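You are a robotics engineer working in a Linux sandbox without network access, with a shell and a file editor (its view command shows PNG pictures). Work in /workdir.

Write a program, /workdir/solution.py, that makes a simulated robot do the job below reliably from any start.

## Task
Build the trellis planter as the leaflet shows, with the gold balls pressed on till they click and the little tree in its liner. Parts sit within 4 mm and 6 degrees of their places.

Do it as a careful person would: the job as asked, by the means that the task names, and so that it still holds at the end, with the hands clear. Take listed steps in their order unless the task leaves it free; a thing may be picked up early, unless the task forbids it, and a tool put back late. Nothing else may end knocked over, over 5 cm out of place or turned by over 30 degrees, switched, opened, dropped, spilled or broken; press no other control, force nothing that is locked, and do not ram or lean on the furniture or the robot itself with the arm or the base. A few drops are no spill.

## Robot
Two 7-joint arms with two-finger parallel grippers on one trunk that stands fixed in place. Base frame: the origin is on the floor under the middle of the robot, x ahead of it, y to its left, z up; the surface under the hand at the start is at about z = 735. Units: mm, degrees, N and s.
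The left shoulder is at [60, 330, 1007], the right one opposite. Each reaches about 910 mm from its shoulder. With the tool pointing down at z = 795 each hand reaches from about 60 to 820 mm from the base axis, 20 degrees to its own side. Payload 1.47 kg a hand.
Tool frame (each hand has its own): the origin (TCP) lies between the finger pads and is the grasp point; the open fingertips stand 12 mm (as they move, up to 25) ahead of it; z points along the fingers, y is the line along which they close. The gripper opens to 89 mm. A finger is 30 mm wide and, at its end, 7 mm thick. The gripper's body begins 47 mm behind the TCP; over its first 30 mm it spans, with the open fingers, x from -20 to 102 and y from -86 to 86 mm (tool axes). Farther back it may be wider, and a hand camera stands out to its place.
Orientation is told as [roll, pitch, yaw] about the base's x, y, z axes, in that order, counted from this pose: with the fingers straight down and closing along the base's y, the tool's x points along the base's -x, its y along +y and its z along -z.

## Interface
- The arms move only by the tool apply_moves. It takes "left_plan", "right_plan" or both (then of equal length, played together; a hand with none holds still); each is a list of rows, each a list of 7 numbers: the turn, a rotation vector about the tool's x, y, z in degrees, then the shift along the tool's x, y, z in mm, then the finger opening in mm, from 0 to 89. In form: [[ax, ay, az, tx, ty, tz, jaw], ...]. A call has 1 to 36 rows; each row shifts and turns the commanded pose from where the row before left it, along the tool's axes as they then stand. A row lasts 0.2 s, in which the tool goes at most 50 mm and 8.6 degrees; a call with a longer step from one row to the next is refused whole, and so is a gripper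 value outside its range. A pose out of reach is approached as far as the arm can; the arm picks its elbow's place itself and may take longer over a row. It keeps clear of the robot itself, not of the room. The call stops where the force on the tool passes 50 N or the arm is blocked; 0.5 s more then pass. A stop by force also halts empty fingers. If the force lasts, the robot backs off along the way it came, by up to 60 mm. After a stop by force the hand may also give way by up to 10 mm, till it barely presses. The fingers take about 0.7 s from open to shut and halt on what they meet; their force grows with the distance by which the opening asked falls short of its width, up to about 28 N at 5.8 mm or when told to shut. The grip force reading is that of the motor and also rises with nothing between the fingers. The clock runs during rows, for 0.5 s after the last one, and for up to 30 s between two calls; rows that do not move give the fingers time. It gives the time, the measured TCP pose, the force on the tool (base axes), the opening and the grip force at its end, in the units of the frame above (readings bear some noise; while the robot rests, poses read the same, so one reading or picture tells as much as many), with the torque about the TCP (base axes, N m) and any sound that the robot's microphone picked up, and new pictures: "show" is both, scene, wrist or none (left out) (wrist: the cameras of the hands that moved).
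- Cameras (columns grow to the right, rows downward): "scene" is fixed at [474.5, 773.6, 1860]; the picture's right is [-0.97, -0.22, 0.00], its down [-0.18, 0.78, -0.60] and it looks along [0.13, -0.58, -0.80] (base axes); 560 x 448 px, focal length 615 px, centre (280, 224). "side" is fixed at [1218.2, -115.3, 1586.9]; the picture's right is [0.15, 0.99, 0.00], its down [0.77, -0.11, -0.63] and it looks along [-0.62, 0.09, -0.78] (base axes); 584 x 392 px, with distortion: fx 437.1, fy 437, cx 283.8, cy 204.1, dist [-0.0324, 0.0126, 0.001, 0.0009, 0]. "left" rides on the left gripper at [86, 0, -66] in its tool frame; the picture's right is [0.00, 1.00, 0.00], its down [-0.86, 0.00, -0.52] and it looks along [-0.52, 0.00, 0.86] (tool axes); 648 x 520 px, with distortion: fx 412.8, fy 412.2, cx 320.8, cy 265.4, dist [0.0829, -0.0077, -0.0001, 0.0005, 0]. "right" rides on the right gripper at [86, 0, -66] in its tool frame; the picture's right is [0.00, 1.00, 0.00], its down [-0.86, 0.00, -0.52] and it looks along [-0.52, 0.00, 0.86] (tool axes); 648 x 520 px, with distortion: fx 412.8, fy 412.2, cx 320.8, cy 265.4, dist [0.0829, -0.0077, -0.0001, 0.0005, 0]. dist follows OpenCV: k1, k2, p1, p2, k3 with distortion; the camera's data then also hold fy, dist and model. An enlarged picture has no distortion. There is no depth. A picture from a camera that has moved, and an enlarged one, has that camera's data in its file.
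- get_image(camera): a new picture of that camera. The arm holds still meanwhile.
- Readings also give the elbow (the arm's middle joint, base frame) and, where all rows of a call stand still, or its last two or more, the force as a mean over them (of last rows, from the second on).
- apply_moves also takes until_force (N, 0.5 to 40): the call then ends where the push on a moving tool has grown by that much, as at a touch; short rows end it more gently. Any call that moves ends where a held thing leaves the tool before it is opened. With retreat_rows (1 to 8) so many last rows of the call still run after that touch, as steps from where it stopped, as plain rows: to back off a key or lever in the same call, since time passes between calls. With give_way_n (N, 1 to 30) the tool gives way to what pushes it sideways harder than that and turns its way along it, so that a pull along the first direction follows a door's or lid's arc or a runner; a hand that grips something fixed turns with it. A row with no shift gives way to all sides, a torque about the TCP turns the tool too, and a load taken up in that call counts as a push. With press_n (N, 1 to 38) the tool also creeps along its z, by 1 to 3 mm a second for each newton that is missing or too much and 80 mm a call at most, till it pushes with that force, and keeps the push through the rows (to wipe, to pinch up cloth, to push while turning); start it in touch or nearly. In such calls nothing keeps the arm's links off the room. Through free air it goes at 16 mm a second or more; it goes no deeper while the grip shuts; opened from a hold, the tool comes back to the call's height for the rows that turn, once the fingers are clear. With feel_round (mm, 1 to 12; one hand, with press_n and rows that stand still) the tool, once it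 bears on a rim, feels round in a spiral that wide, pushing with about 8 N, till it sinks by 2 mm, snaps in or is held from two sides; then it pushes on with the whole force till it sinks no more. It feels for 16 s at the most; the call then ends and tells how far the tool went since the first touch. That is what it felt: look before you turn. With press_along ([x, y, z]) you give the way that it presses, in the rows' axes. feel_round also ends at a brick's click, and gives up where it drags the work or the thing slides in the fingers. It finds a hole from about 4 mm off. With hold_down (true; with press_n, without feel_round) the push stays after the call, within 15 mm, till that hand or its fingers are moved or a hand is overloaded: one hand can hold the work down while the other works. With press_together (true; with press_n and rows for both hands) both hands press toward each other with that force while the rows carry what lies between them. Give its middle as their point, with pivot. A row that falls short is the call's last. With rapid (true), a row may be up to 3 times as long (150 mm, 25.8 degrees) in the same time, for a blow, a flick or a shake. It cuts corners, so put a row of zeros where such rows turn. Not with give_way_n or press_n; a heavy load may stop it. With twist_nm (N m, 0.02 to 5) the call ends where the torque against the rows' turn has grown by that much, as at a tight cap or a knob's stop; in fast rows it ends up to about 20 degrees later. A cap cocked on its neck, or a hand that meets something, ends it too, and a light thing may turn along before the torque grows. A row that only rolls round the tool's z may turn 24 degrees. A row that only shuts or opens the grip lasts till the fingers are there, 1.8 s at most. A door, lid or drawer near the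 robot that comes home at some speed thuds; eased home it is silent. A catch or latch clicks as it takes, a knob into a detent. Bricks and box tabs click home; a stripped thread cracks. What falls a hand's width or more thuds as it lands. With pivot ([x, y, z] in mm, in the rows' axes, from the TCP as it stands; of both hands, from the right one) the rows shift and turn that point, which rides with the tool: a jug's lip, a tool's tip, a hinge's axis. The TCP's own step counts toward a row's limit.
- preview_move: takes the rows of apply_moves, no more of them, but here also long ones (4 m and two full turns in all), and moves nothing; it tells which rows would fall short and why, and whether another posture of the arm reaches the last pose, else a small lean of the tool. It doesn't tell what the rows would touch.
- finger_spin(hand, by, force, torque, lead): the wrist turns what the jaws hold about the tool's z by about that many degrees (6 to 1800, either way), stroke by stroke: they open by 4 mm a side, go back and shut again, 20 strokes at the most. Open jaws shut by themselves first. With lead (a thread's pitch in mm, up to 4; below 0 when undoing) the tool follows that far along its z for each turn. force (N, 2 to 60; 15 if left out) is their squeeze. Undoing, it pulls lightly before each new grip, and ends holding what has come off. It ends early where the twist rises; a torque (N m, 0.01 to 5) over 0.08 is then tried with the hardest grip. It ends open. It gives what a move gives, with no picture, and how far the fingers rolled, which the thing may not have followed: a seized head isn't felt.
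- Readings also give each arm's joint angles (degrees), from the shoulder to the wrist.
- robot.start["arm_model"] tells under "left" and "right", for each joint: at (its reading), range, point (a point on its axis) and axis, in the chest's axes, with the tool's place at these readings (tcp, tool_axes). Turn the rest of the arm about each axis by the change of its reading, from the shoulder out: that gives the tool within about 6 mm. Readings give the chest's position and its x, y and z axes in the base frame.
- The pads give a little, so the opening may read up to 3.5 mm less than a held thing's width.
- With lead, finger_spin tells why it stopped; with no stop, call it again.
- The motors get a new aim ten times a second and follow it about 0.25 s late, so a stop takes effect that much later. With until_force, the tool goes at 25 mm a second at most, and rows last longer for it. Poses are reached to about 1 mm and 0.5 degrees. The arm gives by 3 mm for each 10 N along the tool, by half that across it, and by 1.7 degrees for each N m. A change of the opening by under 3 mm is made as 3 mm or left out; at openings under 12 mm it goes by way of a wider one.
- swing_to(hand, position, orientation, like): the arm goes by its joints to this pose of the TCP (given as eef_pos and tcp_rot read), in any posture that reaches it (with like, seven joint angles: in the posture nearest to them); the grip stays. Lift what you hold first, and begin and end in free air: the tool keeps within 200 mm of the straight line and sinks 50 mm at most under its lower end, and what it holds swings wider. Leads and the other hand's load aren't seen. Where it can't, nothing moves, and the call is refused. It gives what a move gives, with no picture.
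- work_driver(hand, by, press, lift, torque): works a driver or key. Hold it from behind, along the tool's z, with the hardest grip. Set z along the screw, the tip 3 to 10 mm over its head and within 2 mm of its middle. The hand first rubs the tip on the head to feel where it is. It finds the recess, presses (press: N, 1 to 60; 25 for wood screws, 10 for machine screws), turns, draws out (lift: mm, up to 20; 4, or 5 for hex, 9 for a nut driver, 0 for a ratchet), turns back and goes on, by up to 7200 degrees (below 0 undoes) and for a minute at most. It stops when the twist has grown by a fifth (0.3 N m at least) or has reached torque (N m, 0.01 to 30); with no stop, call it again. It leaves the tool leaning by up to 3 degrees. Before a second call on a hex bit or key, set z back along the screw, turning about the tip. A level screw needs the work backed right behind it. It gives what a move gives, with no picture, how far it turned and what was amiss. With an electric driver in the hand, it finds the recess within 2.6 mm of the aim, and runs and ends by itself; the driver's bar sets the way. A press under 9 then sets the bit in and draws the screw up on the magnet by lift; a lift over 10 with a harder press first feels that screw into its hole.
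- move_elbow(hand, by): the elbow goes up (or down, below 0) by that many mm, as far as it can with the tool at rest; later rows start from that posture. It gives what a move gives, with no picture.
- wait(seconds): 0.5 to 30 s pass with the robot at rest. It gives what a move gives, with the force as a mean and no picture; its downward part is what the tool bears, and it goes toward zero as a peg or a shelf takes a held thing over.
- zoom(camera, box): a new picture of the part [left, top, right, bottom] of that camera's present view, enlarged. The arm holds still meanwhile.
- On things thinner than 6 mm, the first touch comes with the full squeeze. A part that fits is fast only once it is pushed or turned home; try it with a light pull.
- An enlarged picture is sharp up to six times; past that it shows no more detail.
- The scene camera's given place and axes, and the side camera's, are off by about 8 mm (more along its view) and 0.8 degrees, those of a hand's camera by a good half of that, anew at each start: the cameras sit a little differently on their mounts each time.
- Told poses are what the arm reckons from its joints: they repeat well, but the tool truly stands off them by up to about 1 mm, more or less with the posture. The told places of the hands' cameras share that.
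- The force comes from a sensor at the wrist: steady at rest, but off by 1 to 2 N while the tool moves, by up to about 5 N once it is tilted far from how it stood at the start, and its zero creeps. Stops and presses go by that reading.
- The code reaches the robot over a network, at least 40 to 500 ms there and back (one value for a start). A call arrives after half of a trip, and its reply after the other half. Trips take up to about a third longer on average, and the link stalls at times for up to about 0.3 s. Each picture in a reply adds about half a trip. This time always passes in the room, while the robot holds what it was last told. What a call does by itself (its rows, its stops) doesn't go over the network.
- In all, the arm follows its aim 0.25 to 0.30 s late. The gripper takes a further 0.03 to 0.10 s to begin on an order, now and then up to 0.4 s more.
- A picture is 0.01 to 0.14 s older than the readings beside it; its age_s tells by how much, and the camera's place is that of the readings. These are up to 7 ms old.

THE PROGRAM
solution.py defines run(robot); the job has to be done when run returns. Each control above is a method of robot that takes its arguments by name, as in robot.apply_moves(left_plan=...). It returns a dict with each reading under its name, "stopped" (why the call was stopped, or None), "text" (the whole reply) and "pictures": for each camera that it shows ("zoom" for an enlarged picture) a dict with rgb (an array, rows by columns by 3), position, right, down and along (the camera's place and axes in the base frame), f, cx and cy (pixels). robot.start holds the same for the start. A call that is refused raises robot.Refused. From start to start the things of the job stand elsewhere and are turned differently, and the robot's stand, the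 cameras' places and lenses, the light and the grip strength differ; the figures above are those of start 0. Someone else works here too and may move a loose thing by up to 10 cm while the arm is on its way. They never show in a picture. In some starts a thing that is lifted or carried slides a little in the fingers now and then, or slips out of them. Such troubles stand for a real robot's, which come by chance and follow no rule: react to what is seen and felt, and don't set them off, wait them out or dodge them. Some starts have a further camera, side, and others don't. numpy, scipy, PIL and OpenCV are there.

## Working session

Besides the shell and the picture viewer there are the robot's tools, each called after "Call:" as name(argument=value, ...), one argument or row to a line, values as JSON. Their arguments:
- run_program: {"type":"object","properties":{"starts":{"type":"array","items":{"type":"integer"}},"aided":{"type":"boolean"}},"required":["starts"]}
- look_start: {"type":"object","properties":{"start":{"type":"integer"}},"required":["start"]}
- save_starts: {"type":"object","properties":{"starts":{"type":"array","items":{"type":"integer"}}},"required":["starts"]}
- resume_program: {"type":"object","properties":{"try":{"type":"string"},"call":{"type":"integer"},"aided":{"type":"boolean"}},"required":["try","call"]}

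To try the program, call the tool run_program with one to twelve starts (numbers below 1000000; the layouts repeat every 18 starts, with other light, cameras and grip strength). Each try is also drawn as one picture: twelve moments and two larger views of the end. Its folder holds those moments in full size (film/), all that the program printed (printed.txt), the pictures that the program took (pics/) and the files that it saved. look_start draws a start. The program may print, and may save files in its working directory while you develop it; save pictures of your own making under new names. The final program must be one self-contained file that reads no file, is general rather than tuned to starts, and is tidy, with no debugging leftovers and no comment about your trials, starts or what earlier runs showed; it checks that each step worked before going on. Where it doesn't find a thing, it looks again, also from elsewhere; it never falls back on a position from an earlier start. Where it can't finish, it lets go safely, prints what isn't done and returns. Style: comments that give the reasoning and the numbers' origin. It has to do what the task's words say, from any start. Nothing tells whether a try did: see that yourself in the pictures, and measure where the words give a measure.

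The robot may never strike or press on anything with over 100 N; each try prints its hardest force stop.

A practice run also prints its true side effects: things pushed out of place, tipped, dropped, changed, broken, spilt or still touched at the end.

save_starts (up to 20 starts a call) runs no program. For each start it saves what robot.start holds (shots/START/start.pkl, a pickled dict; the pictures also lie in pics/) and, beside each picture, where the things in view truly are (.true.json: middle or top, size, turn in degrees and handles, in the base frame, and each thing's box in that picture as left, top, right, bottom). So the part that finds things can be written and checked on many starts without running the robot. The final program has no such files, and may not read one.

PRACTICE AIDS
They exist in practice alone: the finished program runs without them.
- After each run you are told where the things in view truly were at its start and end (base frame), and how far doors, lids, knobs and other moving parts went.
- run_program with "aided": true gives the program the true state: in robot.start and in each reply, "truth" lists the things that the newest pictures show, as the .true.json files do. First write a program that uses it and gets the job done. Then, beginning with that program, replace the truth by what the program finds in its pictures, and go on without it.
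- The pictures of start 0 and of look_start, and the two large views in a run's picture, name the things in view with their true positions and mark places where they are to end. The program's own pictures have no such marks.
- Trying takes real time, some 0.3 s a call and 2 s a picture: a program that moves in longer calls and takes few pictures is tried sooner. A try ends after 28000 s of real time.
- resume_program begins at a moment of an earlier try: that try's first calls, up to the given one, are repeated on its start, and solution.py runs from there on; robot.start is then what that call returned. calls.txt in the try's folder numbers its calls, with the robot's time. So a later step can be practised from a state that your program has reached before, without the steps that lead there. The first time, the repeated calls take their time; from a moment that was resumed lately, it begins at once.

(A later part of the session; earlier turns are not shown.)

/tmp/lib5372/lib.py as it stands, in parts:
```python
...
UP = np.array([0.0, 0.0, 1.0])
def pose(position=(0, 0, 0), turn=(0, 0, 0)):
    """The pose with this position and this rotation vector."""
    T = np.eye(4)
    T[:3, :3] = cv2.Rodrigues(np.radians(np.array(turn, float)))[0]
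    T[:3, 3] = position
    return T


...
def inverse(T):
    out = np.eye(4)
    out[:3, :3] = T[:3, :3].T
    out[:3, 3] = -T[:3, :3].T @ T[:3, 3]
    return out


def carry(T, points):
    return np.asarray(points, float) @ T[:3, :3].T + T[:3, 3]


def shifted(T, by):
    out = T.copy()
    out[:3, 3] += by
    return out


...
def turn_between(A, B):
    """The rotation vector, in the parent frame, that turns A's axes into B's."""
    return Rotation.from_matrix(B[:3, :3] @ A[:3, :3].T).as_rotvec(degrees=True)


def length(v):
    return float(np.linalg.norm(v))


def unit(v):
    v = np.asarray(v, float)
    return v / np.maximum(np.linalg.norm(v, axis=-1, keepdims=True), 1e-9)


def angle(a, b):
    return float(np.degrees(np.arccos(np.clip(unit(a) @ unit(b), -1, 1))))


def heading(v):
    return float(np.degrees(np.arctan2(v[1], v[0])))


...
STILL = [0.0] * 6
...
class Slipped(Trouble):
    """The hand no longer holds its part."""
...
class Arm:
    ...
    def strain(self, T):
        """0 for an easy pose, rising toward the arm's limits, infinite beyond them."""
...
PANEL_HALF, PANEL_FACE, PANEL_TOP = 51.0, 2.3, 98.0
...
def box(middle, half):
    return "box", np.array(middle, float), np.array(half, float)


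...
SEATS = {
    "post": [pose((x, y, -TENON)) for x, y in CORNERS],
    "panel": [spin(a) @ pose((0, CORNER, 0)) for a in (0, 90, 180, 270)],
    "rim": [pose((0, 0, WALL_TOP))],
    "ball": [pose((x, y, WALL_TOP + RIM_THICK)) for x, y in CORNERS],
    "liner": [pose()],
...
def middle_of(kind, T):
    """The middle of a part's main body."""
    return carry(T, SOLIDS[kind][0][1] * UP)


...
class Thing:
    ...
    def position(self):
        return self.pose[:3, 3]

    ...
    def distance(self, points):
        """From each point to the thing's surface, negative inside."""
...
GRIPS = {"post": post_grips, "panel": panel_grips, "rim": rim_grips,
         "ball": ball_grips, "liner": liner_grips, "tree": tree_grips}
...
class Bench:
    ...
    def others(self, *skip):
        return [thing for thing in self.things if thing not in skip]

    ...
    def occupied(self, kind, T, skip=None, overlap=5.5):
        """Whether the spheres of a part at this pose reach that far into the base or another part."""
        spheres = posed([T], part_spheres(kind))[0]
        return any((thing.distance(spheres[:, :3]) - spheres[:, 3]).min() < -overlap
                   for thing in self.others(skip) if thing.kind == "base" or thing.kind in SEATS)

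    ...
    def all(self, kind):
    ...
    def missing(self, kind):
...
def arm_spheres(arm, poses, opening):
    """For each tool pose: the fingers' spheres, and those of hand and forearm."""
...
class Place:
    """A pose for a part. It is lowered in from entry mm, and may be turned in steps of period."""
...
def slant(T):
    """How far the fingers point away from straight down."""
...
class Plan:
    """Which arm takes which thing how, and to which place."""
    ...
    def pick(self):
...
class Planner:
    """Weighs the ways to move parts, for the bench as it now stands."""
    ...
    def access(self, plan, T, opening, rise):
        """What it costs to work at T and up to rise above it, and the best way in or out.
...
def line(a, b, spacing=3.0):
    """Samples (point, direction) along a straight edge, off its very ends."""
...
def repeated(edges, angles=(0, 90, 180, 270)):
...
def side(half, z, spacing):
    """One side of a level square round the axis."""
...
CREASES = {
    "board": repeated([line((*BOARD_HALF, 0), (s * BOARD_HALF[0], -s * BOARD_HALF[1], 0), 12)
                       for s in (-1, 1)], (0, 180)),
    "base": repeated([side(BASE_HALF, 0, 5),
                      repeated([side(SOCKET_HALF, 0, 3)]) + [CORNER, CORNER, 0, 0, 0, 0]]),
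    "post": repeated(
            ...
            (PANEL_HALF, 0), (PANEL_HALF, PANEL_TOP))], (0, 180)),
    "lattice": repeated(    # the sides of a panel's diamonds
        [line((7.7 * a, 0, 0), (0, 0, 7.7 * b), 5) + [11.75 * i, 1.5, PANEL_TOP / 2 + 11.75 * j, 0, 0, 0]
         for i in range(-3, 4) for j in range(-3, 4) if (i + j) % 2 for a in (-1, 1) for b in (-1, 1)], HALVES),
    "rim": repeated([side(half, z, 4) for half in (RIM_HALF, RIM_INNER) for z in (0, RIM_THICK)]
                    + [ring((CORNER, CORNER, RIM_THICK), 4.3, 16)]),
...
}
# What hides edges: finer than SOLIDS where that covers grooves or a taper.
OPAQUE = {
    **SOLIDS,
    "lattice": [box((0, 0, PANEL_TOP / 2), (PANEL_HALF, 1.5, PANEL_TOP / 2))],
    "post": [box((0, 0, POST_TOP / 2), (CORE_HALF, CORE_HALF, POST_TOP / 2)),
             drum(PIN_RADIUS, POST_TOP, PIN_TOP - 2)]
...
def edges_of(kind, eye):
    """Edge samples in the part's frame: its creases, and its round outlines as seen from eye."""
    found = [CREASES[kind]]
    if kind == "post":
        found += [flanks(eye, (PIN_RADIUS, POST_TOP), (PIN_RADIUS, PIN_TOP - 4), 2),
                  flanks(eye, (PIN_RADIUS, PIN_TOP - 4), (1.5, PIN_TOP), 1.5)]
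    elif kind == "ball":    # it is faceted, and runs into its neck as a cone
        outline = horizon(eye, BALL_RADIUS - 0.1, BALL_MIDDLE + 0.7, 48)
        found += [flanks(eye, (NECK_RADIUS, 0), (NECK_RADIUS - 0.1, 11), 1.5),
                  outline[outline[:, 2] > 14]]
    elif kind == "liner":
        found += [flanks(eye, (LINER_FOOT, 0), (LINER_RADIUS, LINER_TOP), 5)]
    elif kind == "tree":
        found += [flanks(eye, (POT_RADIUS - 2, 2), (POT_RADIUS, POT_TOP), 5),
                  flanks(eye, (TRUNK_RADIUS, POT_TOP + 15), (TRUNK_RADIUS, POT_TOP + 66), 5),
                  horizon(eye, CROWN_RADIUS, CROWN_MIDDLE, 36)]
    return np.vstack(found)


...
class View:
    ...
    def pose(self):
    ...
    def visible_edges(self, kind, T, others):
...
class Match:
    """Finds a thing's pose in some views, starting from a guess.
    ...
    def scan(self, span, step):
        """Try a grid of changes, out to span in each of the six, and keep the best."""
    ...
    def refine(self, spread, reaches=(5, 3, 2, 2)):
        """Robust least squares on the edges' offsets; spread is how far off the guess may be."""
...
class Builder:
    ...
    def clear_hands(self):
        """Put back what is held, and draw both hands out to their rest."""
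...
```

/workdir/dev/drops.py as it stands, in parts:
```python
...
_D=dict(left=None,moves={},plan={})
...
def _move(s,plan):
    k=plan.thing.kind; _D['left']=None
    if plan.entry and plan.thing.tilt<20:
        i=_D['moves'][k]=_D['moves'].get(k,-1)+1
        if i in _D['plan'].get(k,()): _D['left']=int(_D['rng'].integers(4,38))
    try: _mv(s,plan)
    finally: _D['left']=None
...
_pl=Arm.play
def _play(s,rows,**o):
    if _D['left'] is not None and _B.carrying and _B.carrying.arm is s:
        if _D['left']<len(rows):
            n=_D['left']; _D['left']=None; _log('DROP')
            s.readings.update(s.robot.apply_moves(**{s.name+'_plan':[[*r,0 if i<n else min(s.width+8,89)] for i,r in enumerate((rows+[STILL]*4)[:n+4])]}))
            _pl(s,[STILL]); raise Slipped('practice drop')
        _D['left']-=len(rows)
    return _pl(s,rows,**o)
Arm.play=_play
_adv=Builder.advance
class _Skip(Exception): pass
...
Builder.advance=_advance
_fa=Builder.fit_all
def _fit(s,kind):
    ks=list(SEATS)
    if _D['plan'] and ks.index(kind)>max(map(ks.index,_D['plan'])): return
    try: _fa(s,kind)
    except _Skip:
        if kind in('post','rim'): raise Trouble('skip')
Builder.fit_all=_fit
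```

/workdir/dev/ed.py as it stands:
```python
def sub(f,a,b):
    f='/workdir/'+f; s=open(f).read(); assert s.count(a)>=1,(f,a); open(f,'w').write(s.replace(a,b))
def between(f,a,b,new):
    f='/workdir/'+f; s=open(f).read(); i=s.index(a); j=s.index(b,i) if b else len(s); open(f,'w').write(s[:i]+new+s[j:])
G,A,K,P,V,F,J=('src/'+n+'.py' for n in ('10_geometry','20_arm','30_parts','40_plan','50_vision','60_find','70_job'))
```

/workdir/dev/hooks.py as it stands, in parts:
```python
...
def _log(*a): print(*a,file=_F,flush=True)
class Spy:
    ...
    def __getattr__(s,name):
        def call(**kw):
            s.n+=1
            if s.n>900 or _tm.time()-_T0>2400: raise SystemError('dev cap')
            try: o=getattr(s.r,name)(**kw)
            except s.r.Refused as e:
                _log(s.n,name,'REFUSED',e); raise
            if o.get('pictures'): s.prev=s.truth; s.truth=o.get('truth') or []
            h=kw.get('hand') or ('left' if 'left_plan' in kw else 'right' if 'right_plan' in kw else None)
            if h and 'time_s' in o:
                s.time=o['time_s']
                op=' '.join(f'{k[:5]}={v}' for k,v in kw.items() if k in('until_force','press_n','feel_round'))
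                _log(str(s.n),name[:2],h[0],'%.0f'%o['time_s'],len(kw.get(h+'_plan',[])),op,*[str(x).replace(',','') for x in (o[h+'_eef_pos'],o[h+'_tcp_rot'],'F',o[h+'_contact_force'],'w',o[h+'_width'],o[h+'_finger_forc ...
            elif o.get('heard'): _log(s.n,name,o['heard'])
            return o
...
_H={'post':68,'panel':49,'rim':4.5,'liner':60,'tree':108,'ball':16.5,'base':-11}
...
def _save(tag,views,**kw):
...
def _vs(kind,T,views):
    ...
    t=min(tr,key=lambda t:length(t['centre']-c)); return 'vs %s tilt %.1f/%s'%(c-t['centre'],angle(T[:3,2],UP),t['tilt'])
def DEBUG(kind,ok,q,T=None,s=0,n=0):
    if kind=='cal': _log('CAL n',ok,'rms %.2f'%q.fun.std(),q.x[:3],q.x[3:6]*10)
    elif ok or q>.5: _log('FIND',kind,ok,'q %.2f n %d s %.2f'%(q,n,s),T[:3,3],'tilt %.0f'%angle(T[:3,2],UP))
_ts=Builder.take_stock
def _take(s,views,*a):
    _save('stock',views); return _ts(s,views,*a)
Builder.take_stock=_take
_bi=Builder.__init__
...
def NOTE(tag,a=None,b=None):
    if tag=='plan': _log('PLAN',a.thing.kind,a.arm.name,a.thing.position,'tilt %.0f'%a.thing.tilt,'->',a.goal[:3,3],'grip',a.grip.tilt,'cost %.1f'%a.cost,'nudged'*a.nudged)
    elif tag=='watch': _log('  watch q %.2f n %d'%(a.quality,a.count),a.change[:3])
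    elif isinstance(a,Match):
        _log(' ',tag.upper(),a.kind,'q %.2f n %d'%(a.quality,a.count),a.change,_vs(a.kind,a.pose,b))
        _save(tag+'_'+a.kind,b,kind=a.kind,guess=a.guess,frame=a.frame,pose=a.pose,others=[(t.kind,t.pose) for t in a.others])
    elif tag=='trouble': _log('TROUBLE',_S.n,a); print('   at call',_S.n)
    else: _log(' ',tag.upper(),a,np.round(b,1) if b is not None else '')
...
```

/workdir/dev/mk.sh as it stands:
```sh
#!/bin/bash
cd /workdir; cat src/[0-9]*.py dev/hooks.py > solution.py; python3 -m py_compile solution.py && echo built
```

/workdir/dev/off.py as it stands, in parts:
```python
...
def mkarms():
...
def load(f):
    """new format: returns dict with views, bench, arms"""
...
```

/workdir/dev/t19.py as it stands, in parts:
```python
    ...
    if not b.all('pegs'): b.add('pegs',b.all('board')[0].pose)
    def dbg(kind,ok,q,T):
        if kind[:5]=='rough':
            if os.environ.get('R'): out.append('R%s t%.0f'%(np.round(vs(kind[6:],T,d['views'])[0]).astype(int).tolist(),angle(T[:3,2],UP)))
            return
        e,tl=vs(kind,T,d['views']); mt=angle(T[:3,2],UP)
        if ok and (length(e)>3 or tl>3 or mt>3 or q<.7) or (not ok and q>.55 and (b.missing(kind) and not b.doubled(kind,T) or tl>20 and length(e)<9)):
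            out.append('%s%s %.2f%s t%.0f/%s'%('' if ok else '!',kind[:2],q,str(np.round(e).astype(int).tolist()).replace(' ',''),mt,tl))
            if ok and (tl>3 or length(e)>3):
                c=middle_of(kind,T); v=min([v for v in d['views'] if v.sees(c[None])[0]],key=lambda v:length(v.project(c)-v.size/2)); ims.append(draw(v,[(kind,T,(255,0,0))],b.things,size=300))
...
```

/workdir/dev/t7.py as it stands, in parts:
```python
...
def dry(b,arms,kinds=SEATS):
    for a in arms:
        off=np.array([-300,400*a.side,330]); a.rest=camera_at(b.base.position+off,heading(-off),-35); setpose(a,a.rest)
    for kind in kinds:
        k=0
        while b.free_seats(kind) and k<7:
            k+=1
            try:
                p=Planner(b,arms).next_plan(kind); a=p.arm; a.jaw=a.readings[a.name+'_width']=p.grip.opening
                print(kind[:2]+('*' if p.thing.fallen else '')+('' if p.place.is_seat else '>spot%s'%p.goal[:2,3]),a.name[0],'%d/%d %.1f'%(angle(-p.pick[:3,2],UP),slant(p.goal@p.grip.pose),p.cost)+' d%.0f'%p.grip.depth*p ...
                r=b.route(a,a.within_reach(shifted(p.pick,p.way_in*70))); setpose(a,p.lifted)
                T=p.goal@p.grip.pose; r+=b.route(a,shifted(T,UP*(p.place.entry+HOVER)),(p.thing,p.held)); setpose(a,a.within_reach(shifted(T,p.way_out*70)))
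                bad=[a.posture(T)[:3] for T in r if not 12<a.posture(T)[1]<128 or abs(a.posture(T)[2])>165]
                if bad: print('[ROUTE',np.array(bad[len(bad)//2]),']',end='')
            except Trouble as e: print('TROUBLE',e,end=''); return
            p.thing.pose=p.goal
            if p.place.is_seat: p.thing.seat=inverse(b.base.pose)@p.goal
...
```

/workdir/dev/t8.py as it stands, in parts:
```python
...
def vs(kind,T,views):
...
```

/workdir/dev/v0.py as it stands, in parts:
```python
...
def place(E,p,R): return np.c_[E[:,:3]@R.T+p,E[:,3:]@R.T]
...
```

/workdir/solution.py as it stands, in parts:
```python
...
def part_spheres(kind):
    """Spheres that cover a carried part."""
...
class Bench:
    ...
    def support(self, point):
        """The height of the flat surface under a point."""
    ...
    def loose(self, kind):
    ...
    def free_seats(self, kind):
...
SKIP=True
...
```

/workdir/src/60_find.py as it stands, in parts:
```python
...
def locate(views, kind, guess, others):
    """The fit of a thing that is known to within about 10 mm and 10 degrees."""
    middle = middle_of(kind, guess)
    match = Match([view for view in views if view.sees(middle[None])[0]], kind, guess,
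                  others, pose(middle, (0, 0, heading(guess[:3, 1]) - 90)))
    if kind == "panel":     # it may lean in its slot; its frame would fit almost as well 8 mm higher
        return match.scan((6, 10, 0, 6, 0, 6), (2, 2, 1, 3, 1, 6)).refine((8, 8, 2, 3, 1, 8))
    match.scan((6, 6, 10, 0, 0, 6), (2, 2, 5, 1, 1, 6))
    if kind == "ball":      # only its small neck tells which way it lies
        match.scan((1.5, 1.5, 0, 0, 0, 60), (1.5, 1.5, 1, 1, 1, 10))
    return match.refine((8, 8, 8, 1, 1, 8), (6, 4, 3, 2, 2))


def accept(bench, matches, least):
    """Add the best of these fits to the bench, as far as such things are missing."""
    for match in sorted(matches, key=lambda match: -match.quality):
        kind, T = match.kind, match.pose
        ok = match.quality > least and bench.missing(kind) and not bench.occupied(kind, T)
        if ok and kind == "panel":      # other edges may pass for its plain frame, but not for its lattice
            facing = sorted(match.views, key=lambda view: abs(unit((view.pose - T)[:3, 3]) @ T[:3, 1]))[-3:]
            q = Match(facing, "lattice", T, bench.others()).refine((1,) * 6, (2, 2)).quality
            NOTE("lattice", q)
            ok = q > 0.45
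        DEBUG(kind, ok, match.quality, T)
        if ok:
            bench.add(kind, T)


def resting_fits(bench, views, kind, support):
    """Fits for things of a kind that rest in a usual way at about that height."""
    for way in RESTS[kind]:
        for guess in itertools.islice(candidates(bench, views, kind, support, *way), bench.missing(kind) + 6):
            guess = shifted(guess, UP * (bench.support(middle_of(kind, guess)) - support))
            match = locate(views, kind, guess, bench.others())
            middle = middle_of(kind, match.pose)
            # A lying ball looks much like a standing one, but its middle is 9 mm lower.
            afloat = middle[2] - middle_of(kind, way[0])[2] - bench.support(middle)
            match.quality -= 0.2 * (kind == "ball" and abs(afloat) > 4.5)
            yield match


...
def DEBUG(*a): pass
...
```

View /tmp/a.png

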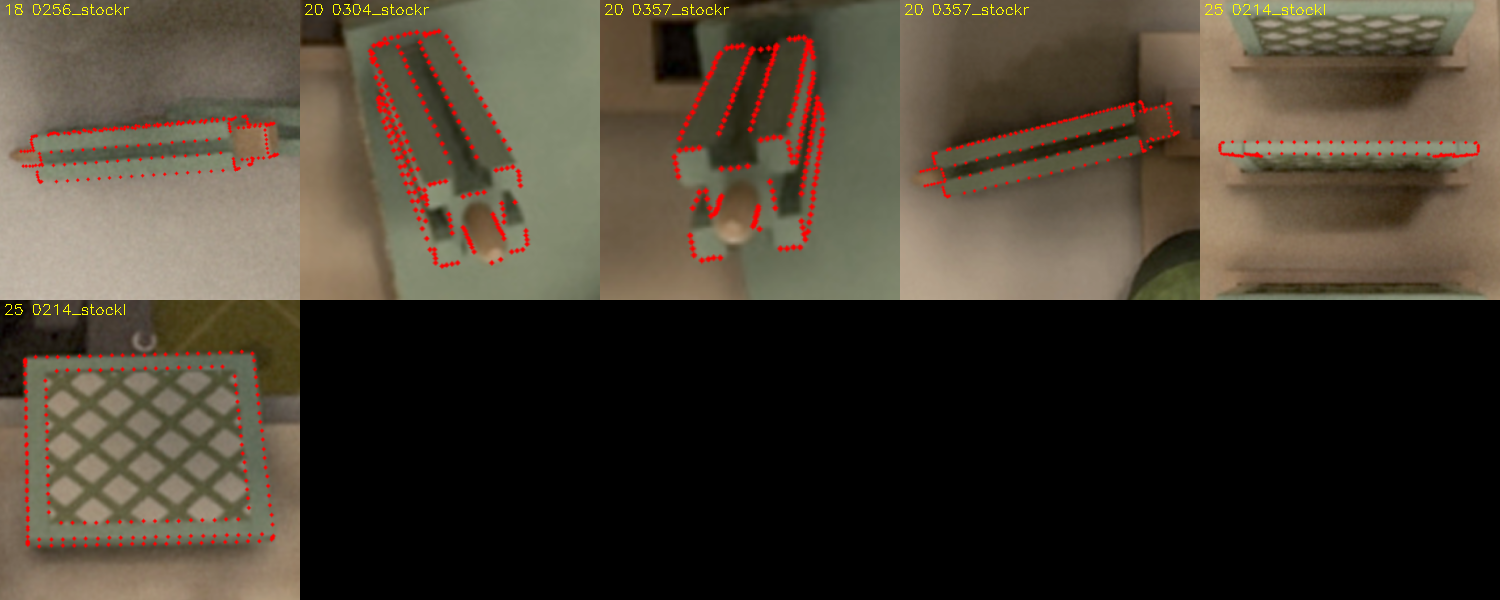

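```bash
cd /workdir/dev && python3 - <<'E'
from ed import *
between(V,'''    "lattice": repeated(    #''','''    "rim": repeated([side(half, z, 4)''','')
sub(V,'''    "lattice": [box((0, 0, PANEL_TOP / 2), (PANEL_HALF, 1.5, PANEL_TOP / 2))],
''','''    "panel": [box((0, 0, PANEL_TOP / 2), (PANEL_HALF, 1, PANEL_TOP / 2))]
    + [box((s * x, 0, PANEL_TOP / 2 + s * z), (PANEL_HALF - x, PANEL_FACE, PANEL_TOP / 2 - z))
       for s in (-1, 1) for x, z in ((PANEL_HALF - 4, 0), (0, PANEL_TOP / 2 - 4))],
''')
sub(V,'''# What hides edges:''','''# The sides of the diamonds in a panel's lattice, which lie on every other cell of a grid.
LATTICE = np.vstack([line((7.7 * a, 0, 0), (0, 0, 7.7 * b), 5) + [11.75 * i, 0, PANEL_TOP / 2 + 11.75 * j, 0, 0, 0]
                     for i in range(-3, 4) for j in range(-3, 4) if (i + j) % 2
                     for a in (-1, 1) for b in (-1, 1)])
# What hides edges:''')
sub(V,'''    elif kind == "ball":    # it is faceted''','''    elif kind == "panel" and abs(unit(eye)[1]) > 0.3:
        found += [LATTICE + [0, np.sign(eye[1]), 0, 0, 0, 0]]
    elif kind == "ball":    # it is faceted''')
between(F,'''        if ok and kind == "panel":''','''        DEBUG(kind, ok''','')
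sub(F,'''    if kind == "panel":     # it may lean in its slot; its frame would fit almost as well 8 mm higher
        return match.scan((6, 10, 0, 6, 0, 6), (2, 2, 1, 3, 1, 6)).refine((8, 8, 2, 3, 1, 8))
''','''    if kind == "panel":     # it may lean in its slot, or stand on top of a rack
        match.scan((4, 10, 8, 9, 0, 5), (2, 2, 8, 3, 1, 5)).scan((4, 6, 12, 4, 0, 0), 2)
        return match.refine((8, 8, 8, 4, 1, 8))
''')
E
cat > t22.py <<'E'
"""panel gauge / inspect offline vs saved result"""
from t8 import *
for f in sorted(sum((glob.glob(f'/workdir/runs/011_start{n}/*{sys.argv[1]}_panel.pkl') for n in (21,26,35,23)),[])):
    d=load(f); m=Match(d['views'],'panel',d['guess'],d['others'],d['frame']); t=time.time()
    if sys.argv[1]=='gauge': m.scan((4.5, 1.5, 30, 0, 4, 0), (1.5, 1.5, 1.5, 1, 2, 1)).refine((3, 2, 8, 3, 4, 2))
    elif sys.argv[1]=='pre': m.scan((6, 6, 0, 0, 0, 0), 1.5).refine((3, 3, 0.2, 0.2, 0.2, 5))
    else: m.scan((0, 3, 6, 0, 0, 0), 1.5).refine((0, 3, 3, 1, 1, 3))
    print(f[23:30],'q %.2f n %d'%(m.quality,m.count),vs('panel',m.pose,d['views'])[0],'old',vs('panel',d['pose'],d['views'])[0],'d',(inverse(d['pose'])@m.pose)[:3,3],'%.1f'%length(turn_between(m.pose,d['pose'])),'%.1fs'%(time.time()-t))
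E
(python3 t19.py /tmp/a.png 6 8 15 10 52 > /tmp/o1 2>&1 &  (python3 t22.py gauge; python3 t22.py inspect | cut -c1-60; python3 t22.py pre | cut -c1-60) > /tmp/o2 2>&1; wait); cat /tmp/o1 /tmp/o2
```

```text
6 20/0304 li 0.69[0,0,1] t0/0; po 0.81[0,0,0] t8/8 MISSING [] cpu 49
8 25/0214 li 0.67[0,0,1] t0/0; pa 0.87[0,0,0] t78/101; !pa 0.86[0,0,-1] t78/101; !pa 0.86[0,0,-1] t78/101; !pa 0.85[0,0,0] t102/101; !pa 0.84[0,0,-1] t102/101; !pa 0.84[0,0,-1] t102/101; !pa 0.65[0,0,0] t88/101; !pa 0.65[0,0,0] t92/101; !pa 0.63[0,0,0] t88/101; !pa 0.63[0,0,0] t88/101; !pa 0.63[0,0,0] t92/101; !pa 0.63[0,0,0] t92/101 MISSING [] cpu 50
15 28/0278 !pa 0.61[-1,-2,-2] t8/11; ba 0.68[1,0,1] t0/0; ba 0.57[-3,1,-3] t0/0; pa 0.61[-1,-2,-2] t8/11 MISSING [] cpu 38
10 27/0253 li 0.65[0,0,0] t0/0; !pa 0.62[0,1,-1] t0/0; !pa 0.62[0,1,0] t1/0; !pa 0.59[0,0,-1] t5/4; ba 0.70[1,1,0] t1/0; ba 0.68[1,0,-1] t1/0; ba 0.66[2,1,-1] t0/0; pa 0.62[0,1,-1] t0/0; pa 0.62[1,0,-2] t4/4; !pa 0.61[0,1,0] t1/0; pa 0.64[0,1,-1] t0/0 MISSING [] cpu 58
52 t1/0266 li 0.67[0,0,0] t0/0; pa 0.76[-20,-8,-34] t5/0 MISSING [] cpu 25
21/0174 q 0.85 n 370 [-0.6 -1.3  0.9] old [-0.7 -1.8  1.2] d [ 0.8 -0.1 -0.2] 0.3 0.6s
21/0197 q 0.88 n 425 [0.4 0.5 0.1] old [0.  0.5 0.6] d [ 0.1 -0.1 -0.4] 0.6 0.5s
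21/0220 q 0.90 n 409 [ 1.2  0.2 -0.1] old [0.8 0.  0.2] d [-0.4 -0.1 -0.3] 0.2 0.5s
21/0243 q 0.90 n 378 [-0.8 -0.7 -0.5] old [-0.9 -0.9 -0.2] d [ 0.3 -0.1 -0.3] 0.1 0.4s
23/0417 q 0.77 n 426 [-1.3 -1.8  0.8] old [-1.3 -1.8  1. ] d [ 0.   0.  -0.2] 0.0 0.5s
23/0429 q 0.83 n 426 [ 1.6 -1.6  0.5] old [ 1.4 -1.7  0.9] d [ 0.1 -0.  -0.3] 0.3 0.5s
23/0441 q 0.80 n 426 [ 1.8 -1.2  0.1] old [ 1.2 -1.5  0.5] d [-0.4 -0.3 -0.4] 0.4 0.4s
23/0464 q 0.81 n 405 [ 0.8 -1.5 -0. ] old [ 0.6 -1.5  0.1] d [-0.2  0.  -0.1] 0.1 0.4s
23/0487 q 0.84 n 392 [ 0.3 -1.5  1. ] old [ 0.3 -1.8  1.3] d [ 0.4 -0.  -0.2] 0.1 0.4s
23/0510 q 0.89 n 406 [ 1.6 -1.8 -0.2] old [ 1.6 -1.8  0. ] d [-0.2 -0.  -0.2] 0.2 0.4s
26/0174 q 0.91 n 415 [-0.9 -0.3  0.5] old [-0.9 -0.3  0.6] d [-0.  -0.  -0.1] 0.0 0.4s
26/0197 q 0.94 n 387 [-1.3 -0.7  1. ] old [-1.3 -1.   1.1] d [ 0.3  0.  -0.1] 0.1 0.4s
26/0220 q 0.89 n 396 [ 0.2 -0.4  0.7] old [ 0.2 -0.4  0.8] d [-0.1  0.  -0.1] 0.1 0.4s
26/0243 q 0.92 n 403 [-0.4  0.2 -0. ] old [-0.4  0.1 -0. ] d [0.2 0.  0. ] 0.0 0.4s
35/0187 q 0.81 n 346 [-0.3  0.3 -0.4] old [-0.2 -0.2 -0.1] d [ 0.2 -0.  -0.3] 0.4 0.4s
35/0210 q 0.79 n 370 [ 0.6 -0.  -0.6] old [ 0.2 -0.1 -0.4] d [-0.5 -0.1 -0.3] 0.2 0.3s
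35/0233 q 0.87 n 381 [ 0.3  0.5 -0.3] old [ 0.2  0.5 -0.3] d [-0.1  0.  -0.1] 0.1 0.4s
35/0256 q 0.86 n 373 [-0.3 -0.1 -0.1] old [-0.1 -0.   0.2] d [ 0.  -0.2 -0.2] 0.2 0.4s
21/0185 q 0.92 n 431 [-0.7 -1.5  0.8] old [-0.5 -1.5  0.8] d
21/0208 q 0.82 n 265 [ 0.  -1.3 -0.2] old [0.  0.1 0. ] d [ 
21/0231 q 0.88 n 396 [-0.2 -0.2 -0.5] old [-0.2  0.7 -0.5] d
21/0254 q 0.88 n 248 [-1.  -0.7 -0.2] old [ 0.2 -0.7 -0.2] d
23/0452 q 0.73 n 406 [ 3.1 -1.1  0. ] old [ 3.1 -1.1  0.3] d
23/0475 q 0.85 n 409 [ 0.9 -1.  -0.5] old [ 0.9 -0.9  0.2] d
23/0498 q 0.72 n 383 [ 0.4 -0.9  0.9] old [-0.  -0.9  1.5] d
23/0521 q 0.84 n 248 [ 2.  -2.1 -0.1] old [ 2.  -2.1 -0.1] d
26/0185 q 0.75 n 427 [-0.3 -0.9  0.7] old [-0.3 -1.   0.7] d
26/0208 q 0.93 n 416 [-1.1 -1.   1. ] old [-0.9 -1.   1. ] d
26/0231 q 0.84 n 491 [-0.3 -0.7 -0.1] old [-0.3 -0.2  0.3] d
26/0254 q 0.87 n 212 [ 0.   1.  -0.5] old [ 0.7  1.  -0.5] d
35/0198 q 0.80 n 382 [ 0.7  0.9 -0.6] old [ 0.9  0.9 -0.6] d
35/0221 q 0.83 n 387 [ 0.2 -0.2 -1.3] old [ 0.2  0.3 -0.9] d
35/0244 q 0.84 n 290 [ 0.2 -0.3 -0.6] old [ 0.2  1.8 -0.5] d
35/0267 q 0.89 n 225 [-0.6 -0.  -0.4] old [ 0.6 -0.  -0.4] d
21/0165 q 0.92 n 163 [ 0.  -0.9  0.4] old [-0.  -0.9  0.4] d
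21/0188 q 0.84 n 146 [-0.3 -0.5  0. ] old [-0.3 -0.5  0. ] d
21/0211 q 0.95 n 146 [-0.  -0.2  0.2] old [-0.  -0.2  0.2] d
21/0234 q 0.92 n 146 [-0.2 -0.6 -0.1] old [-0.2 -0.6 -0.1] d
23/0408 q 0.76 n 146 [ 0.5 -1.   0.7] old [ 0.5 -1.   0.7] d
23/0455 q 0.77 n 146 [ 0.3 -1.1  0.6] old [ 0.3 -1.1  0.6] d
23/0478 q 0.78 n 146 [ 0.3 -0.9  1. ] old [ 0.4 -0.9  1. ] d
23/0501 q 0.82 n 146 [ 0.5 -0.7  1.1] old [ 0.5 -0.7  1.1] d
26/0165 q 0.91 n 146 [-0.6  0.4 -0.6] old [-0.6  0.4 -0.6] d
26/0188 q 0.92 n 146 [-1.1  0.4 -0.4] old [-1.1  0.3 -0.4] d
26/0211 q 0.82 n 146 [-1.3 -0.3 -0.9] old [-1.3 -0.3 -0.9] d
26/0234 q 0.84 n 146 [-0.3  0.7 -0.5] old [-0.3  0.7 -0.5] d
35/0178 q 0.84 n 146 [-0.3 -0.2 -0.4] old [-0.3 -0.2 -0.4] d
35/0201 q 0.89 n 146 [ 0.3  0.2 -0. ] old [ 0.3  0.2 -0. ] d
35/0224 q 0.86 n 146 [0.4 0.4 0.1] old [0.4 0.6 0. ] d [-0.1
35/0247 q 0.86 n 146 [ 0.3  0.5 -0.1] old [ 0.3  0.5 -0.1] d
```

```bash
cd /workdir/dev && python3 - <<'E'
from ed import *
sub(F,'''        ok = match.quality > least and bench.missing(kind) and not bench.occupied(kind, T)
        DEBUG(kind, ok, match.quality, T)''','''        well_seen = match.count > 0.7 * len(CREASES[kind])      # a few edges fit anywhere
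        ok = well_seen and match.quality > least and bench.missing(kind) and not bench.occupied(kind, T)
        DEBUG(kind, ok, match.quality, T, match.count / len(CREASES[kind]))''')
s=open('t19.py').read()
s=s.replace("def dbg(kind,ok,q,T):","def dbg(kind,ok,q,T,n=0):").replace("t%.0f/%s'%","t%.0f/%s n%.1f'%").replace(",mt,tl))",",mt,tl,n))").replace("or q<.7)","or q<.7 or n<1.2)").replace("tl>20 and length(e)<9","0")
open('t19.py','w').write(s)
E
R=../runs; (python3 t19.py /tmp/a.png 52 $R/011_start{18,20,21,23,25}/00*stock.pkl > /tmp/o1 2>&1 &  python3 t19.py /tmp/b.png $R/011_start{26,27,28,30,32,34,35}/00*stock.pkl > /tmp/o2 2>&1; wait); cat /tmp/o1 /tmp/o2
```

```text
52 t1/0266 li 0.67[0,0,0] t0/0 n5.8; !pa 0.76[-20,-8,-34] t5/0 n0.6; !pa 0.76[-21,10,-35] t5/0 n0.6; !pa 0.62[-2,-6,-39] t3/0 n1.0; pa 0.85[-1,0,1] t90/90 n7.5 MISSING [] cpu 57
../runs/011_start18/0069_stock.pkl 18/0069 li 0.65[0,0,1] t0/0 n6.9 MISSING [] cpu 32
../runs/011_start20/0068_stock.pkl 20/0068 li 0.69[0,0,1] t0/0 n7.0 MISSING [] cpu 30
../runs/011_start21/0070_stock.pkl 21/0070 tr 0.74[-2,0,1] t88/89 n5.6 MISSING [] cpu 30
../runs/011_start23/0070_stock.pkl 23/0070 li 0.66[-1,0,0] t0/0 n6.9; !pa 0.61[3,0,0] t4/0 n5.1; po 0.87[0,0,0] t0/0 n1.2; ba 0.67[0,0,0] t0/0 n9.9; ba 0.66[1,0,1] t1/0 n11.6 MISSING [] cpu 41
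../runs/011_start25/0069_stock.pkl 25/0069 li 0.67[0,0,1] t0/0 n6.7 MISSING [] cpu 33
../runs/011_start26/0069_stock.pkl 26/0069 li 0.69[0,0,1] t0/0 n6.6; ba 0.83[0,0,-1] t78/79 n13.6 MISSING [] cpu 31
../runs/011_start27/0070_stock.pkl 27/0070 li 0.68[1,-1,0] t0/0 n7.0; pa 0.64[1,0,0] t1/0 n4.8; !pa 0.61[0,0,-1] t0/0 n5.1; !pa 0.60[0,1,-2] t0/0 n5.1; !pa 0.58[-2,0,0] t3/0 n5.6; ba 0.69[2,0,-1] t1/0 n11.8; pa 0.61[0,0,-1] t0/0 n5.1; pa 0.60[0,1,-2] t0/0 n5.1; pa 0.58[-2,0,0] t3/0 n5.6 MISSING [] cpu 66
../runs/011_start28/0069_stock.pkl 28/0069 li 0.67[0,0,0] t0/0 n6.7 MISSING [] cpu 30
../runs/011_start30/0070_stock.pkl 30/0070 li 0.68[0,0,0] t0/0 n6.1; pa 0.67[3,0,-2] t3/0 n5.0 MISSING [] cpu 34
../runs/011_start32/0070_stock.pkl 32/0070 li 0.64[-1,-1,0] t0/0 n6.6; pa 0.67[1,0,0] t0/0 n4.3; ba 0.82[1,2,-1] t78/79 n9.0 MISSING [] cpu 32
../runs/011_start34/0070_stock.pkl 34/0070  MISSING [] cpu 31
../runs/011_start35/0069_stock.pkl 35/0069 tr 0.74[0,0,-1] t89/89 n7.6; li 0.66[0,0,1] t0/0 n6.5; po 0.86[0,0,-1] t0/0 n1.1 MISSING [] cpu 30
```

```bash
cd /workdir/dev && python3 - <<'E'
from ed import *
between(F,'''        well_seen = match.count''','''        if ok:
            bench.add''','''        ok = (match.quality > least and bench.missing(kind) and not bench.occupied(kind, T)
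              # What one picture alone shows may be at any distance.
              and match.count > 1.4 * max(len(view.visible_edges(kind, T, ())) for view in match.views))
        DEBUG(kind, ok, match.quality, T, match.count)
''')
sub(F,'''            match = locate(views, kind, guess, bench.others())
            middle''','''            rack = [Thing(f"{kind} rack", guess)] if kind in ("post", "panel") else []     # it may hide the foot
            match = locate(views, kind, guess, bench.others() + rack)
            middle''')
sub(V,"abs(unit(eye)[1]) > 0.3","abs(unit(eye)[1]) > 0.35")
# hooks
s=open('hooks.py').read()
s=s.replace('''_ts=Builder.take_stock
def _take(s,views,*a):
    _save('stock',views); return _ts(s,views,*a)
Builder.take_stock=_take''','''_ts=take_stock
def take_stock(bench,views):
    _save('stock',views); t=_tm.time(); _ts(bench,views)
    _log('STOCK %.0fs'%(_tm.time()-t),'missing',[k for k in SEATS if bench.missing(k)])
    for x in bench.things:
        if x.kind in SEATS and x.seat is None: _log('  HAVE',x.kind,x.position,_vs(x.kind,x.pose,views))
    for t in {(t['name'],tuple(t['centre']),t['tilt']) for v in views for t in v.truth if 'centre' in t}:
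        k=next((k for k in SEATS if k in t[0] and 'rack' not in t[0]),None)
        if k and not any(length(carry(x.pose,(0,0,_H[k]))-t[1])<6 for x in bench.all(k)): _log('  UNFOUND',*t)''')
s=s.replace("def DEBUG(kind,ok,q,T=None,s=0,n=0):","def DEBUG(kind,ok,q,T=None,n=0):").replace("'q %.2f n %d s %.2f'%(q,n,s)","'q %.2f n %d'%(q,n)")
s=s.replace("'grip',a.grip.tilt,'cost %.1f'%a.cost,'nudged'*a.nudged)","'seat' if a.place.is_seat else 'STOP tilt %.0f'%angle(a.goal[:3,2],UP),'slant %.0f/%.0f d%.0f cost %.1f'%(slant(a.pick),slant(a.goal@a.grip.pose),a.grip.depth,a.cost),'nudge %.0f'%length(turn_between(a.grip.nudge,np.eye(4))))\n    elif tag=='near': _log('  NEAR',a.kind,a.position[:2],*['q %.2f n %d'%(m.quality,m.count) for m in b])")
open('hooks.py','w').write(s)
s=open('drops.py').read()
s=s.replace("if plan.entry and plan.thing.tilt<20:","if plan.place.is_seat and plan.thing.tilt<20:")
s=s.replace("            _pl(s,[STILL]); raise Slipped('practice drop')","            s.jaw=min(s.width,89); _B.carrying=None; raise Slipped('practice drop')")
i=s.index("_adv=Builder.advance")
s=s[:i]+'''_fa=Builder.fit_all
def _fit(s,kind):
    ks=list(SEATS)
    if _D['plan'] and ks.index(kind)>max(map(ks.index,_D['plan'])): return
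    try: _fa(s,kind)
    except Trouble as e:
        if not(_D['plan'] and SKIP) or kind in('post','rim','liner'): raise
        _log('SKIP',e); print('SKIP',e); s.clear_hands()
Builder.fit_all=_fit
'''
open('drops.py','w').write(s)
E
cat > t23.py <<'E'
"""planner dry run on benches found by t19"""
from t7 import *
cases=pickle.load(open(os.environ.get('CASES','cases1.pkl'),'rb'))
for a in sys.argv[1:]:
    b=pickle.load(open('/tmp/bench_%s.pkl'%a,'rb')); t=time.time(); print(a,end=': '); dry(b,list(mkarms().values()),[cases[int(a)][1]]); print('cpu %.0f'%(time.time()-t))
E
R=../runs; ((python3 t19.py /tmp/a.png 52 8 18 $R/011_start27/00*stock.pkl; python3 t23.py 52 8 18) > /tmp/o1 2>&1 &  (python3 t19.py /tmp/b.png 7 17 16 53 11;  python3 t23.py 7 17 16 53 11) > /tmp/o2 2>&1; wait); cat /tmp/o1 /tmp/o2
```

```text
52 t1/0266 li 0.67[0,0,0] t0/0 n980.0; !pa 0.76[-20,-8,-34] t5/0 n165.0; !pa 0.75[-21,10,-35] t5/0 n171.0; pa 0.85[-1,0,1] t90/90 n2301.0 MISSING [] cpu 51
8 25/0214 li 0.67[0,0,1] t0/0 n1120.0; pa 0.87[0,0,0] t78/101 n1719.0 MISSING [] cpu 46
18 30/0327 li 0.66[0,1,0] t0/0 n662.0; !pa 0.55[77,-27,-43] t4/0 n612.0; !pa 0.57[77,-47,-36] t5/0 n575.0; pa 0.78[0,0,0] t72/107 n2292.0 MISSING [] cpu 45
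../runs/011_start27/0070_stock.pkl 27/0070 li 0.68[1,-1,0] t0/0 n1168.0; pa 0.65[0,-1,0] t1/0 n798.0; pa 0.65[0,0,-2] t0/0 n1348.0; pa 0.64[0,0,-1] t1/0 n1348.0; pa 0.62[1,1,-2] t1/0 n1348.0; ba 0.69[2,0,-1] t1/0 n354.0 MISSING [] cpu 29
52: pa l 6/3 10.9n6; pa*>spot[624.9 419.2] l 45/0 13.8 d15n44; pa*>spot[624.2 370.1] l 45/44 3.3 d36; pa l 4/4 7.6; cpu 7
8: pa l 0/0 8.9; pa l 4/3 9.2; pa l 9/8 11.0n6; pa*>spot[624.7 270.2] l 38/44 17.8 d7n44; pa l 11/11 8.6; cpu 14
18: pa* l 28/0 11.0 d22n44; cpu 1
7 20/0357 li 0.67[1,0,0] t0/0 n723.0; po 0.80[0,0,-1] t101/102 n737.0 MISSING ['post'] cpu 38
17 28/0435 li 0.67[0,0,1] t0/0 n1128.0; !pa 0.60[-20,2,-33] t5/0 n182.0; pa 0.85[0,-1,1] t90/90 n2325.0; ri 0.85[0,0,0] t72/72 n1251.0 MISSING [] cpu 53
16 28/0360 li 0.68[0,0,1] t0/0 n1384.0; !pa 0.62[-19,2,-41] t9/0 n387.0; !pa 0.60[-19,-1,-40] t9/0 n392.0; pa 0.82[0,-1,1] t90/90 n2152.0 MISSING [] cpu 49
53 15/0535 ba 0.83[0,-1,-1] t80/87 n323.0 MISSING [] cpu 7
11 27/0301 li 0.69[1,-1,1] t0/0 n664.0; pa 0.66[1,1,-1] t5/5 n1270.0; pa 0.64[1,1,-1] t0/0 n1277.0; ba 0.68[1,0,-3] t0/0 n192.0; pa 0.68[1,1,-1] t90/90 n2112.0 MISSING [] cpu 50
7: po*>spot[553.2 -27.5] r 11/0 13.2 d8; po* l 19/69 19.1 d3; Traceback (most recent call last):
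  File "/workdir/dev/t23.py", line 5, in <module>
    b=pickle.load(open('/tmp/bench_%s.pkl'%a,'rb')); t=time.time(); print(a,end=': '); dry(b,list(mkarms().values()),[cases[int(a)][1]]); print('cpu %.0f'%(time.time()-t))
                                                                                       ~~~^^^^^^^^^^^^^^^^^^^^^^^^^^^^^^^^^^^^^^^^^^^^^^
  File "/workdir/dev/t7.py", line 25, in dry
    p=Planner(b,arms).next_plan(kind); a=p.arm; a.jaw=a.readings[a.name+'_width']=p.grip.opening
  File "/tmp/lib5567/lib.py", line 891, in next_plan
    plans = [now[i][j] for i, j in zip(*optimize.linear_sum_assignment(costs))]
                                        ~~~~~~~~~~~~~~~~~~~~~~~~~~~~~~^^^^^^^
ValueError: expected a matrix (2-D array), got a 1 array
```

```bash
cd /workdir/dev && python3 - <<'E'
from ed import *
sub(F,'''        ok = (match.quality > least and bench.missing(kind) and not bench.occupied(kind, T)
''','''        lowest = min(carry(T, part_spheres(kind)[:, :3]), key=lambda point: point[2])
        ok = (match.quality > least and bench.missing(kind) and not bench.occupied(kind, T)
              and lowest[2] > bench.support(lowest) - 2
''')
sub(F,"match.count > 1.4 *","match.count > 1.3 *")
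sub('dev/hooks.py',"s.n>900 or _tm.time()-_T0>2400","s.n>1000 or _tm.time()-_T0>2800")
sub('dev/t7.py',"while b.free_seats(kind) and k<7:","while b.free_seats(kind) and b.loose(kind) and k<7:")
E
python3 t23.py 17 16 53 11; cd ..; dev/mk.sh; cat dev/drops.py >> solution.py; cat >> solution.py <<'E'
SKIP=True
DROPS={0:{'post':(0,2,4)},1:{'post':(1,3,5)},2:{'post':(0,1,4)},3:{'panel':(0,2)},4:{'panel':(1,3)},5:{'panel':(0,3)},6:{'panel':(1,2)},7:{'rim':(0,1,2)},8:{'ball':(0,2)},9:{'ball':(1,3)},10:{'liner':(0,),'tree':(0,)}}
E
python3 -m pyflakes solution.py 2>/dev/null | head
```

```text
17: ri* r 57/14 13.0 d12; cpu 1
16: pa l 6/3 10.9n6; TROUBLE neither hand can take a panel from where it iscpu 6
53: ba*>spot[614.7  48.8] r 20/60 20.0 d6; ba r 19/20 12.4; cpu 5
11: pa l 5/0 10.3n11; pa l 9/7 11.0n5; TROUBLE neither hand can take a panel from where it iscpu 10
built
```

```bash
cd /workdir/dev && cat > t24.py <<'E'
from t7 import *
import collections
for a in sys.argv[1:]:
    b=pickle.load(open('/tmp/bench_%s.pkl'%a,'rb')); arms=list(mkarms().values()); kind=[x for x in b.things if x.kind in SEATS and x.fallen][0].kind if not os.environ.get('K') else os.environ['K']; dry(b,arms,[kind]); print()
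    t=b.loose(kind)[0]; print(middle_of(kind,t.pose),t.pose[:3,0],t.pose[:3,2],[(x.kind[:7],x.position[:2].round().tolist()) for x in b.things if length(x.position-middle_of(kind,t.pose))<190])
    pl=Planner(b,arms); why=collections.Counter(); ok=[]
    for g in GRIPS[kind](t):
        for arm in arms:
            p=Plan(arm,t,g,Place(t.pose,0,360))
            if slant(p.pick)>=66: continue
            key=(arm.name[0],round(heading(-p.pick[:3,2])/45)*45)
            if arm.strain(shifted(p.pick,20*UP))==np.inf: why[key+('strain',)]+=1; continue
            c,_=pl.access(p,p.pick,g.opening,20)
            if c<np.inf: why[key+('OK',)]+=1; continue
            f,h=arm_spheres(arm,[p.pick],g.opening)
            w=min([((x.distance(s[0,:,:3])-s[0,:,3]).min()-m,x.kind+n) for x in b.others(t) for s,n,m in((f,' f',0),(h,' h',4))]); why[key+(w[1],)]+=1
    print(sorted(why.items()))
E
K=panel python3 t24.py 16 11
```

```text
pa l 6/3 10.9n6; TROUBLE neither hand can take a panel from where it is
[686.9 328.5 764.3] [ 0.2 -1.  -0. ] [-1.  -0.2  0. ] [('post', [673.0, 148.0]), ('panel r', [683.0, 370.0]), ('panel r', [741.0, 370.0]), ('panel r', [799.0, 370.0]), ('panel r', [626.0, 370.0]), ('ball', [729.0, 233.0]), ('ball', [606.0, 459.0]), ('ball', [632.0, 279.0]), ('panel', [735.0, 340.0])]
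[(('l', -180, 'strain'), 120), (('l', -135, 'panel h'), 20), (('l', -135, 'strain'), 4), (('l', -90, 'post h'), 18), (('l', -90, 'strain'), 102), (('l', -45, 'strain'), 24), (('l', 0, 'strain'), 120), (('l', 45, 'strain'), 24), (('l', 90, 'board h'), 4), (('l', 90, 'panel rack f'), 32), (('l', 90, 'panel rack h'), 51), (('l', 90, 'strain'), 33), (('l', 135, 'panel rack f'), 4), (('l', 135, 'strain'), 20), (('r', -180, 'ball f'), 8), (('r', -180, 'ball h'), 1), (('r', -180, 'board h'), 2), (('r', -180, 'strain'), 109), (('r', -135, 'panel h'), 8), (('r', -135, 'strain'), 16), (('r', -90, 'strain'), 120), (('r', -45, 'strain'), 24), (('r', 0, 'strain'), 120), (('r', 45, 'strain'), 24), (('r', 90, 'strain'), 120), (('r', 135, 'strain'), 24)]
pa l 5/0 10.3n11; pa l 9/7 11.0n5; TROUBLE neither hand can take a panel from where it is
[689.9 244.7 762.2] [ 0. -1.  0.] [-1. -0. -0.] [('panel r', [741.0, 271.0]), ('panel r', [682.0, 270.0]), ('panel r', [626.0, 270.0]), ('panel r', [800.0, 272.0]), ('ball', [808.0, 101.0]), ('ball', [732.0, 122.0]), ('ball', [663.0, 169.0]), ('panel', [739.0, 245.0])]
[(('l', -180, 'strain'), 80), (('l', -135, 'board f'), 3), (('l', -135, 'post h'), 16), (('l', -135, 'strain'), 5), (('l', -90, 'ball h'), 2), (('l', -90, 'panel h'), 4), (('l', -90, 'post h'), 36), (('l', -90, 'strain'), 78), (('l', -45, 'strain'), 24), (('l', 0, 'strain'), 120), (('l', 45, 'strain'), 24), (('l', 90, 'board f'), 8), (('l', 90, 'board h'), 12), (('l', 90, 'panel rack f'), 38), (('l', 90, 'panel rack h'), 30), (('l', 90, 'strain'), 32), (('l', 135, 'panel rack f'), 7), (('l', 135, 'panel rack h'), 4), (('l', 135, 'strain'), 13), (('l', 180, 'strain'), 40), (('r', -180, 'panel rack f'), 25), (('r', -180, 'panel rack h'), 7), (('r', -180, 'strain'), 48), (('r', -135, 'strain'),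 24), (('r', -90, 'ball h'), 1), (('r', -90, 'panel h'), 2), (('r', -90, 'post h'), 23), (('r', -90, 'strain'), 94), (('r', -45, 'strain'), 24), (('r', 0, 'strain'), 120), (('r', 45, 'strain'), 24), (('r', 90, 'strain'), 120), (('r', 135, 'strain'), 24), (('r', 180, 'panel rack f'), 9), (('r', 180, 'panel rack h'), 3), (('r', 180, 'strain'), 28)]
```

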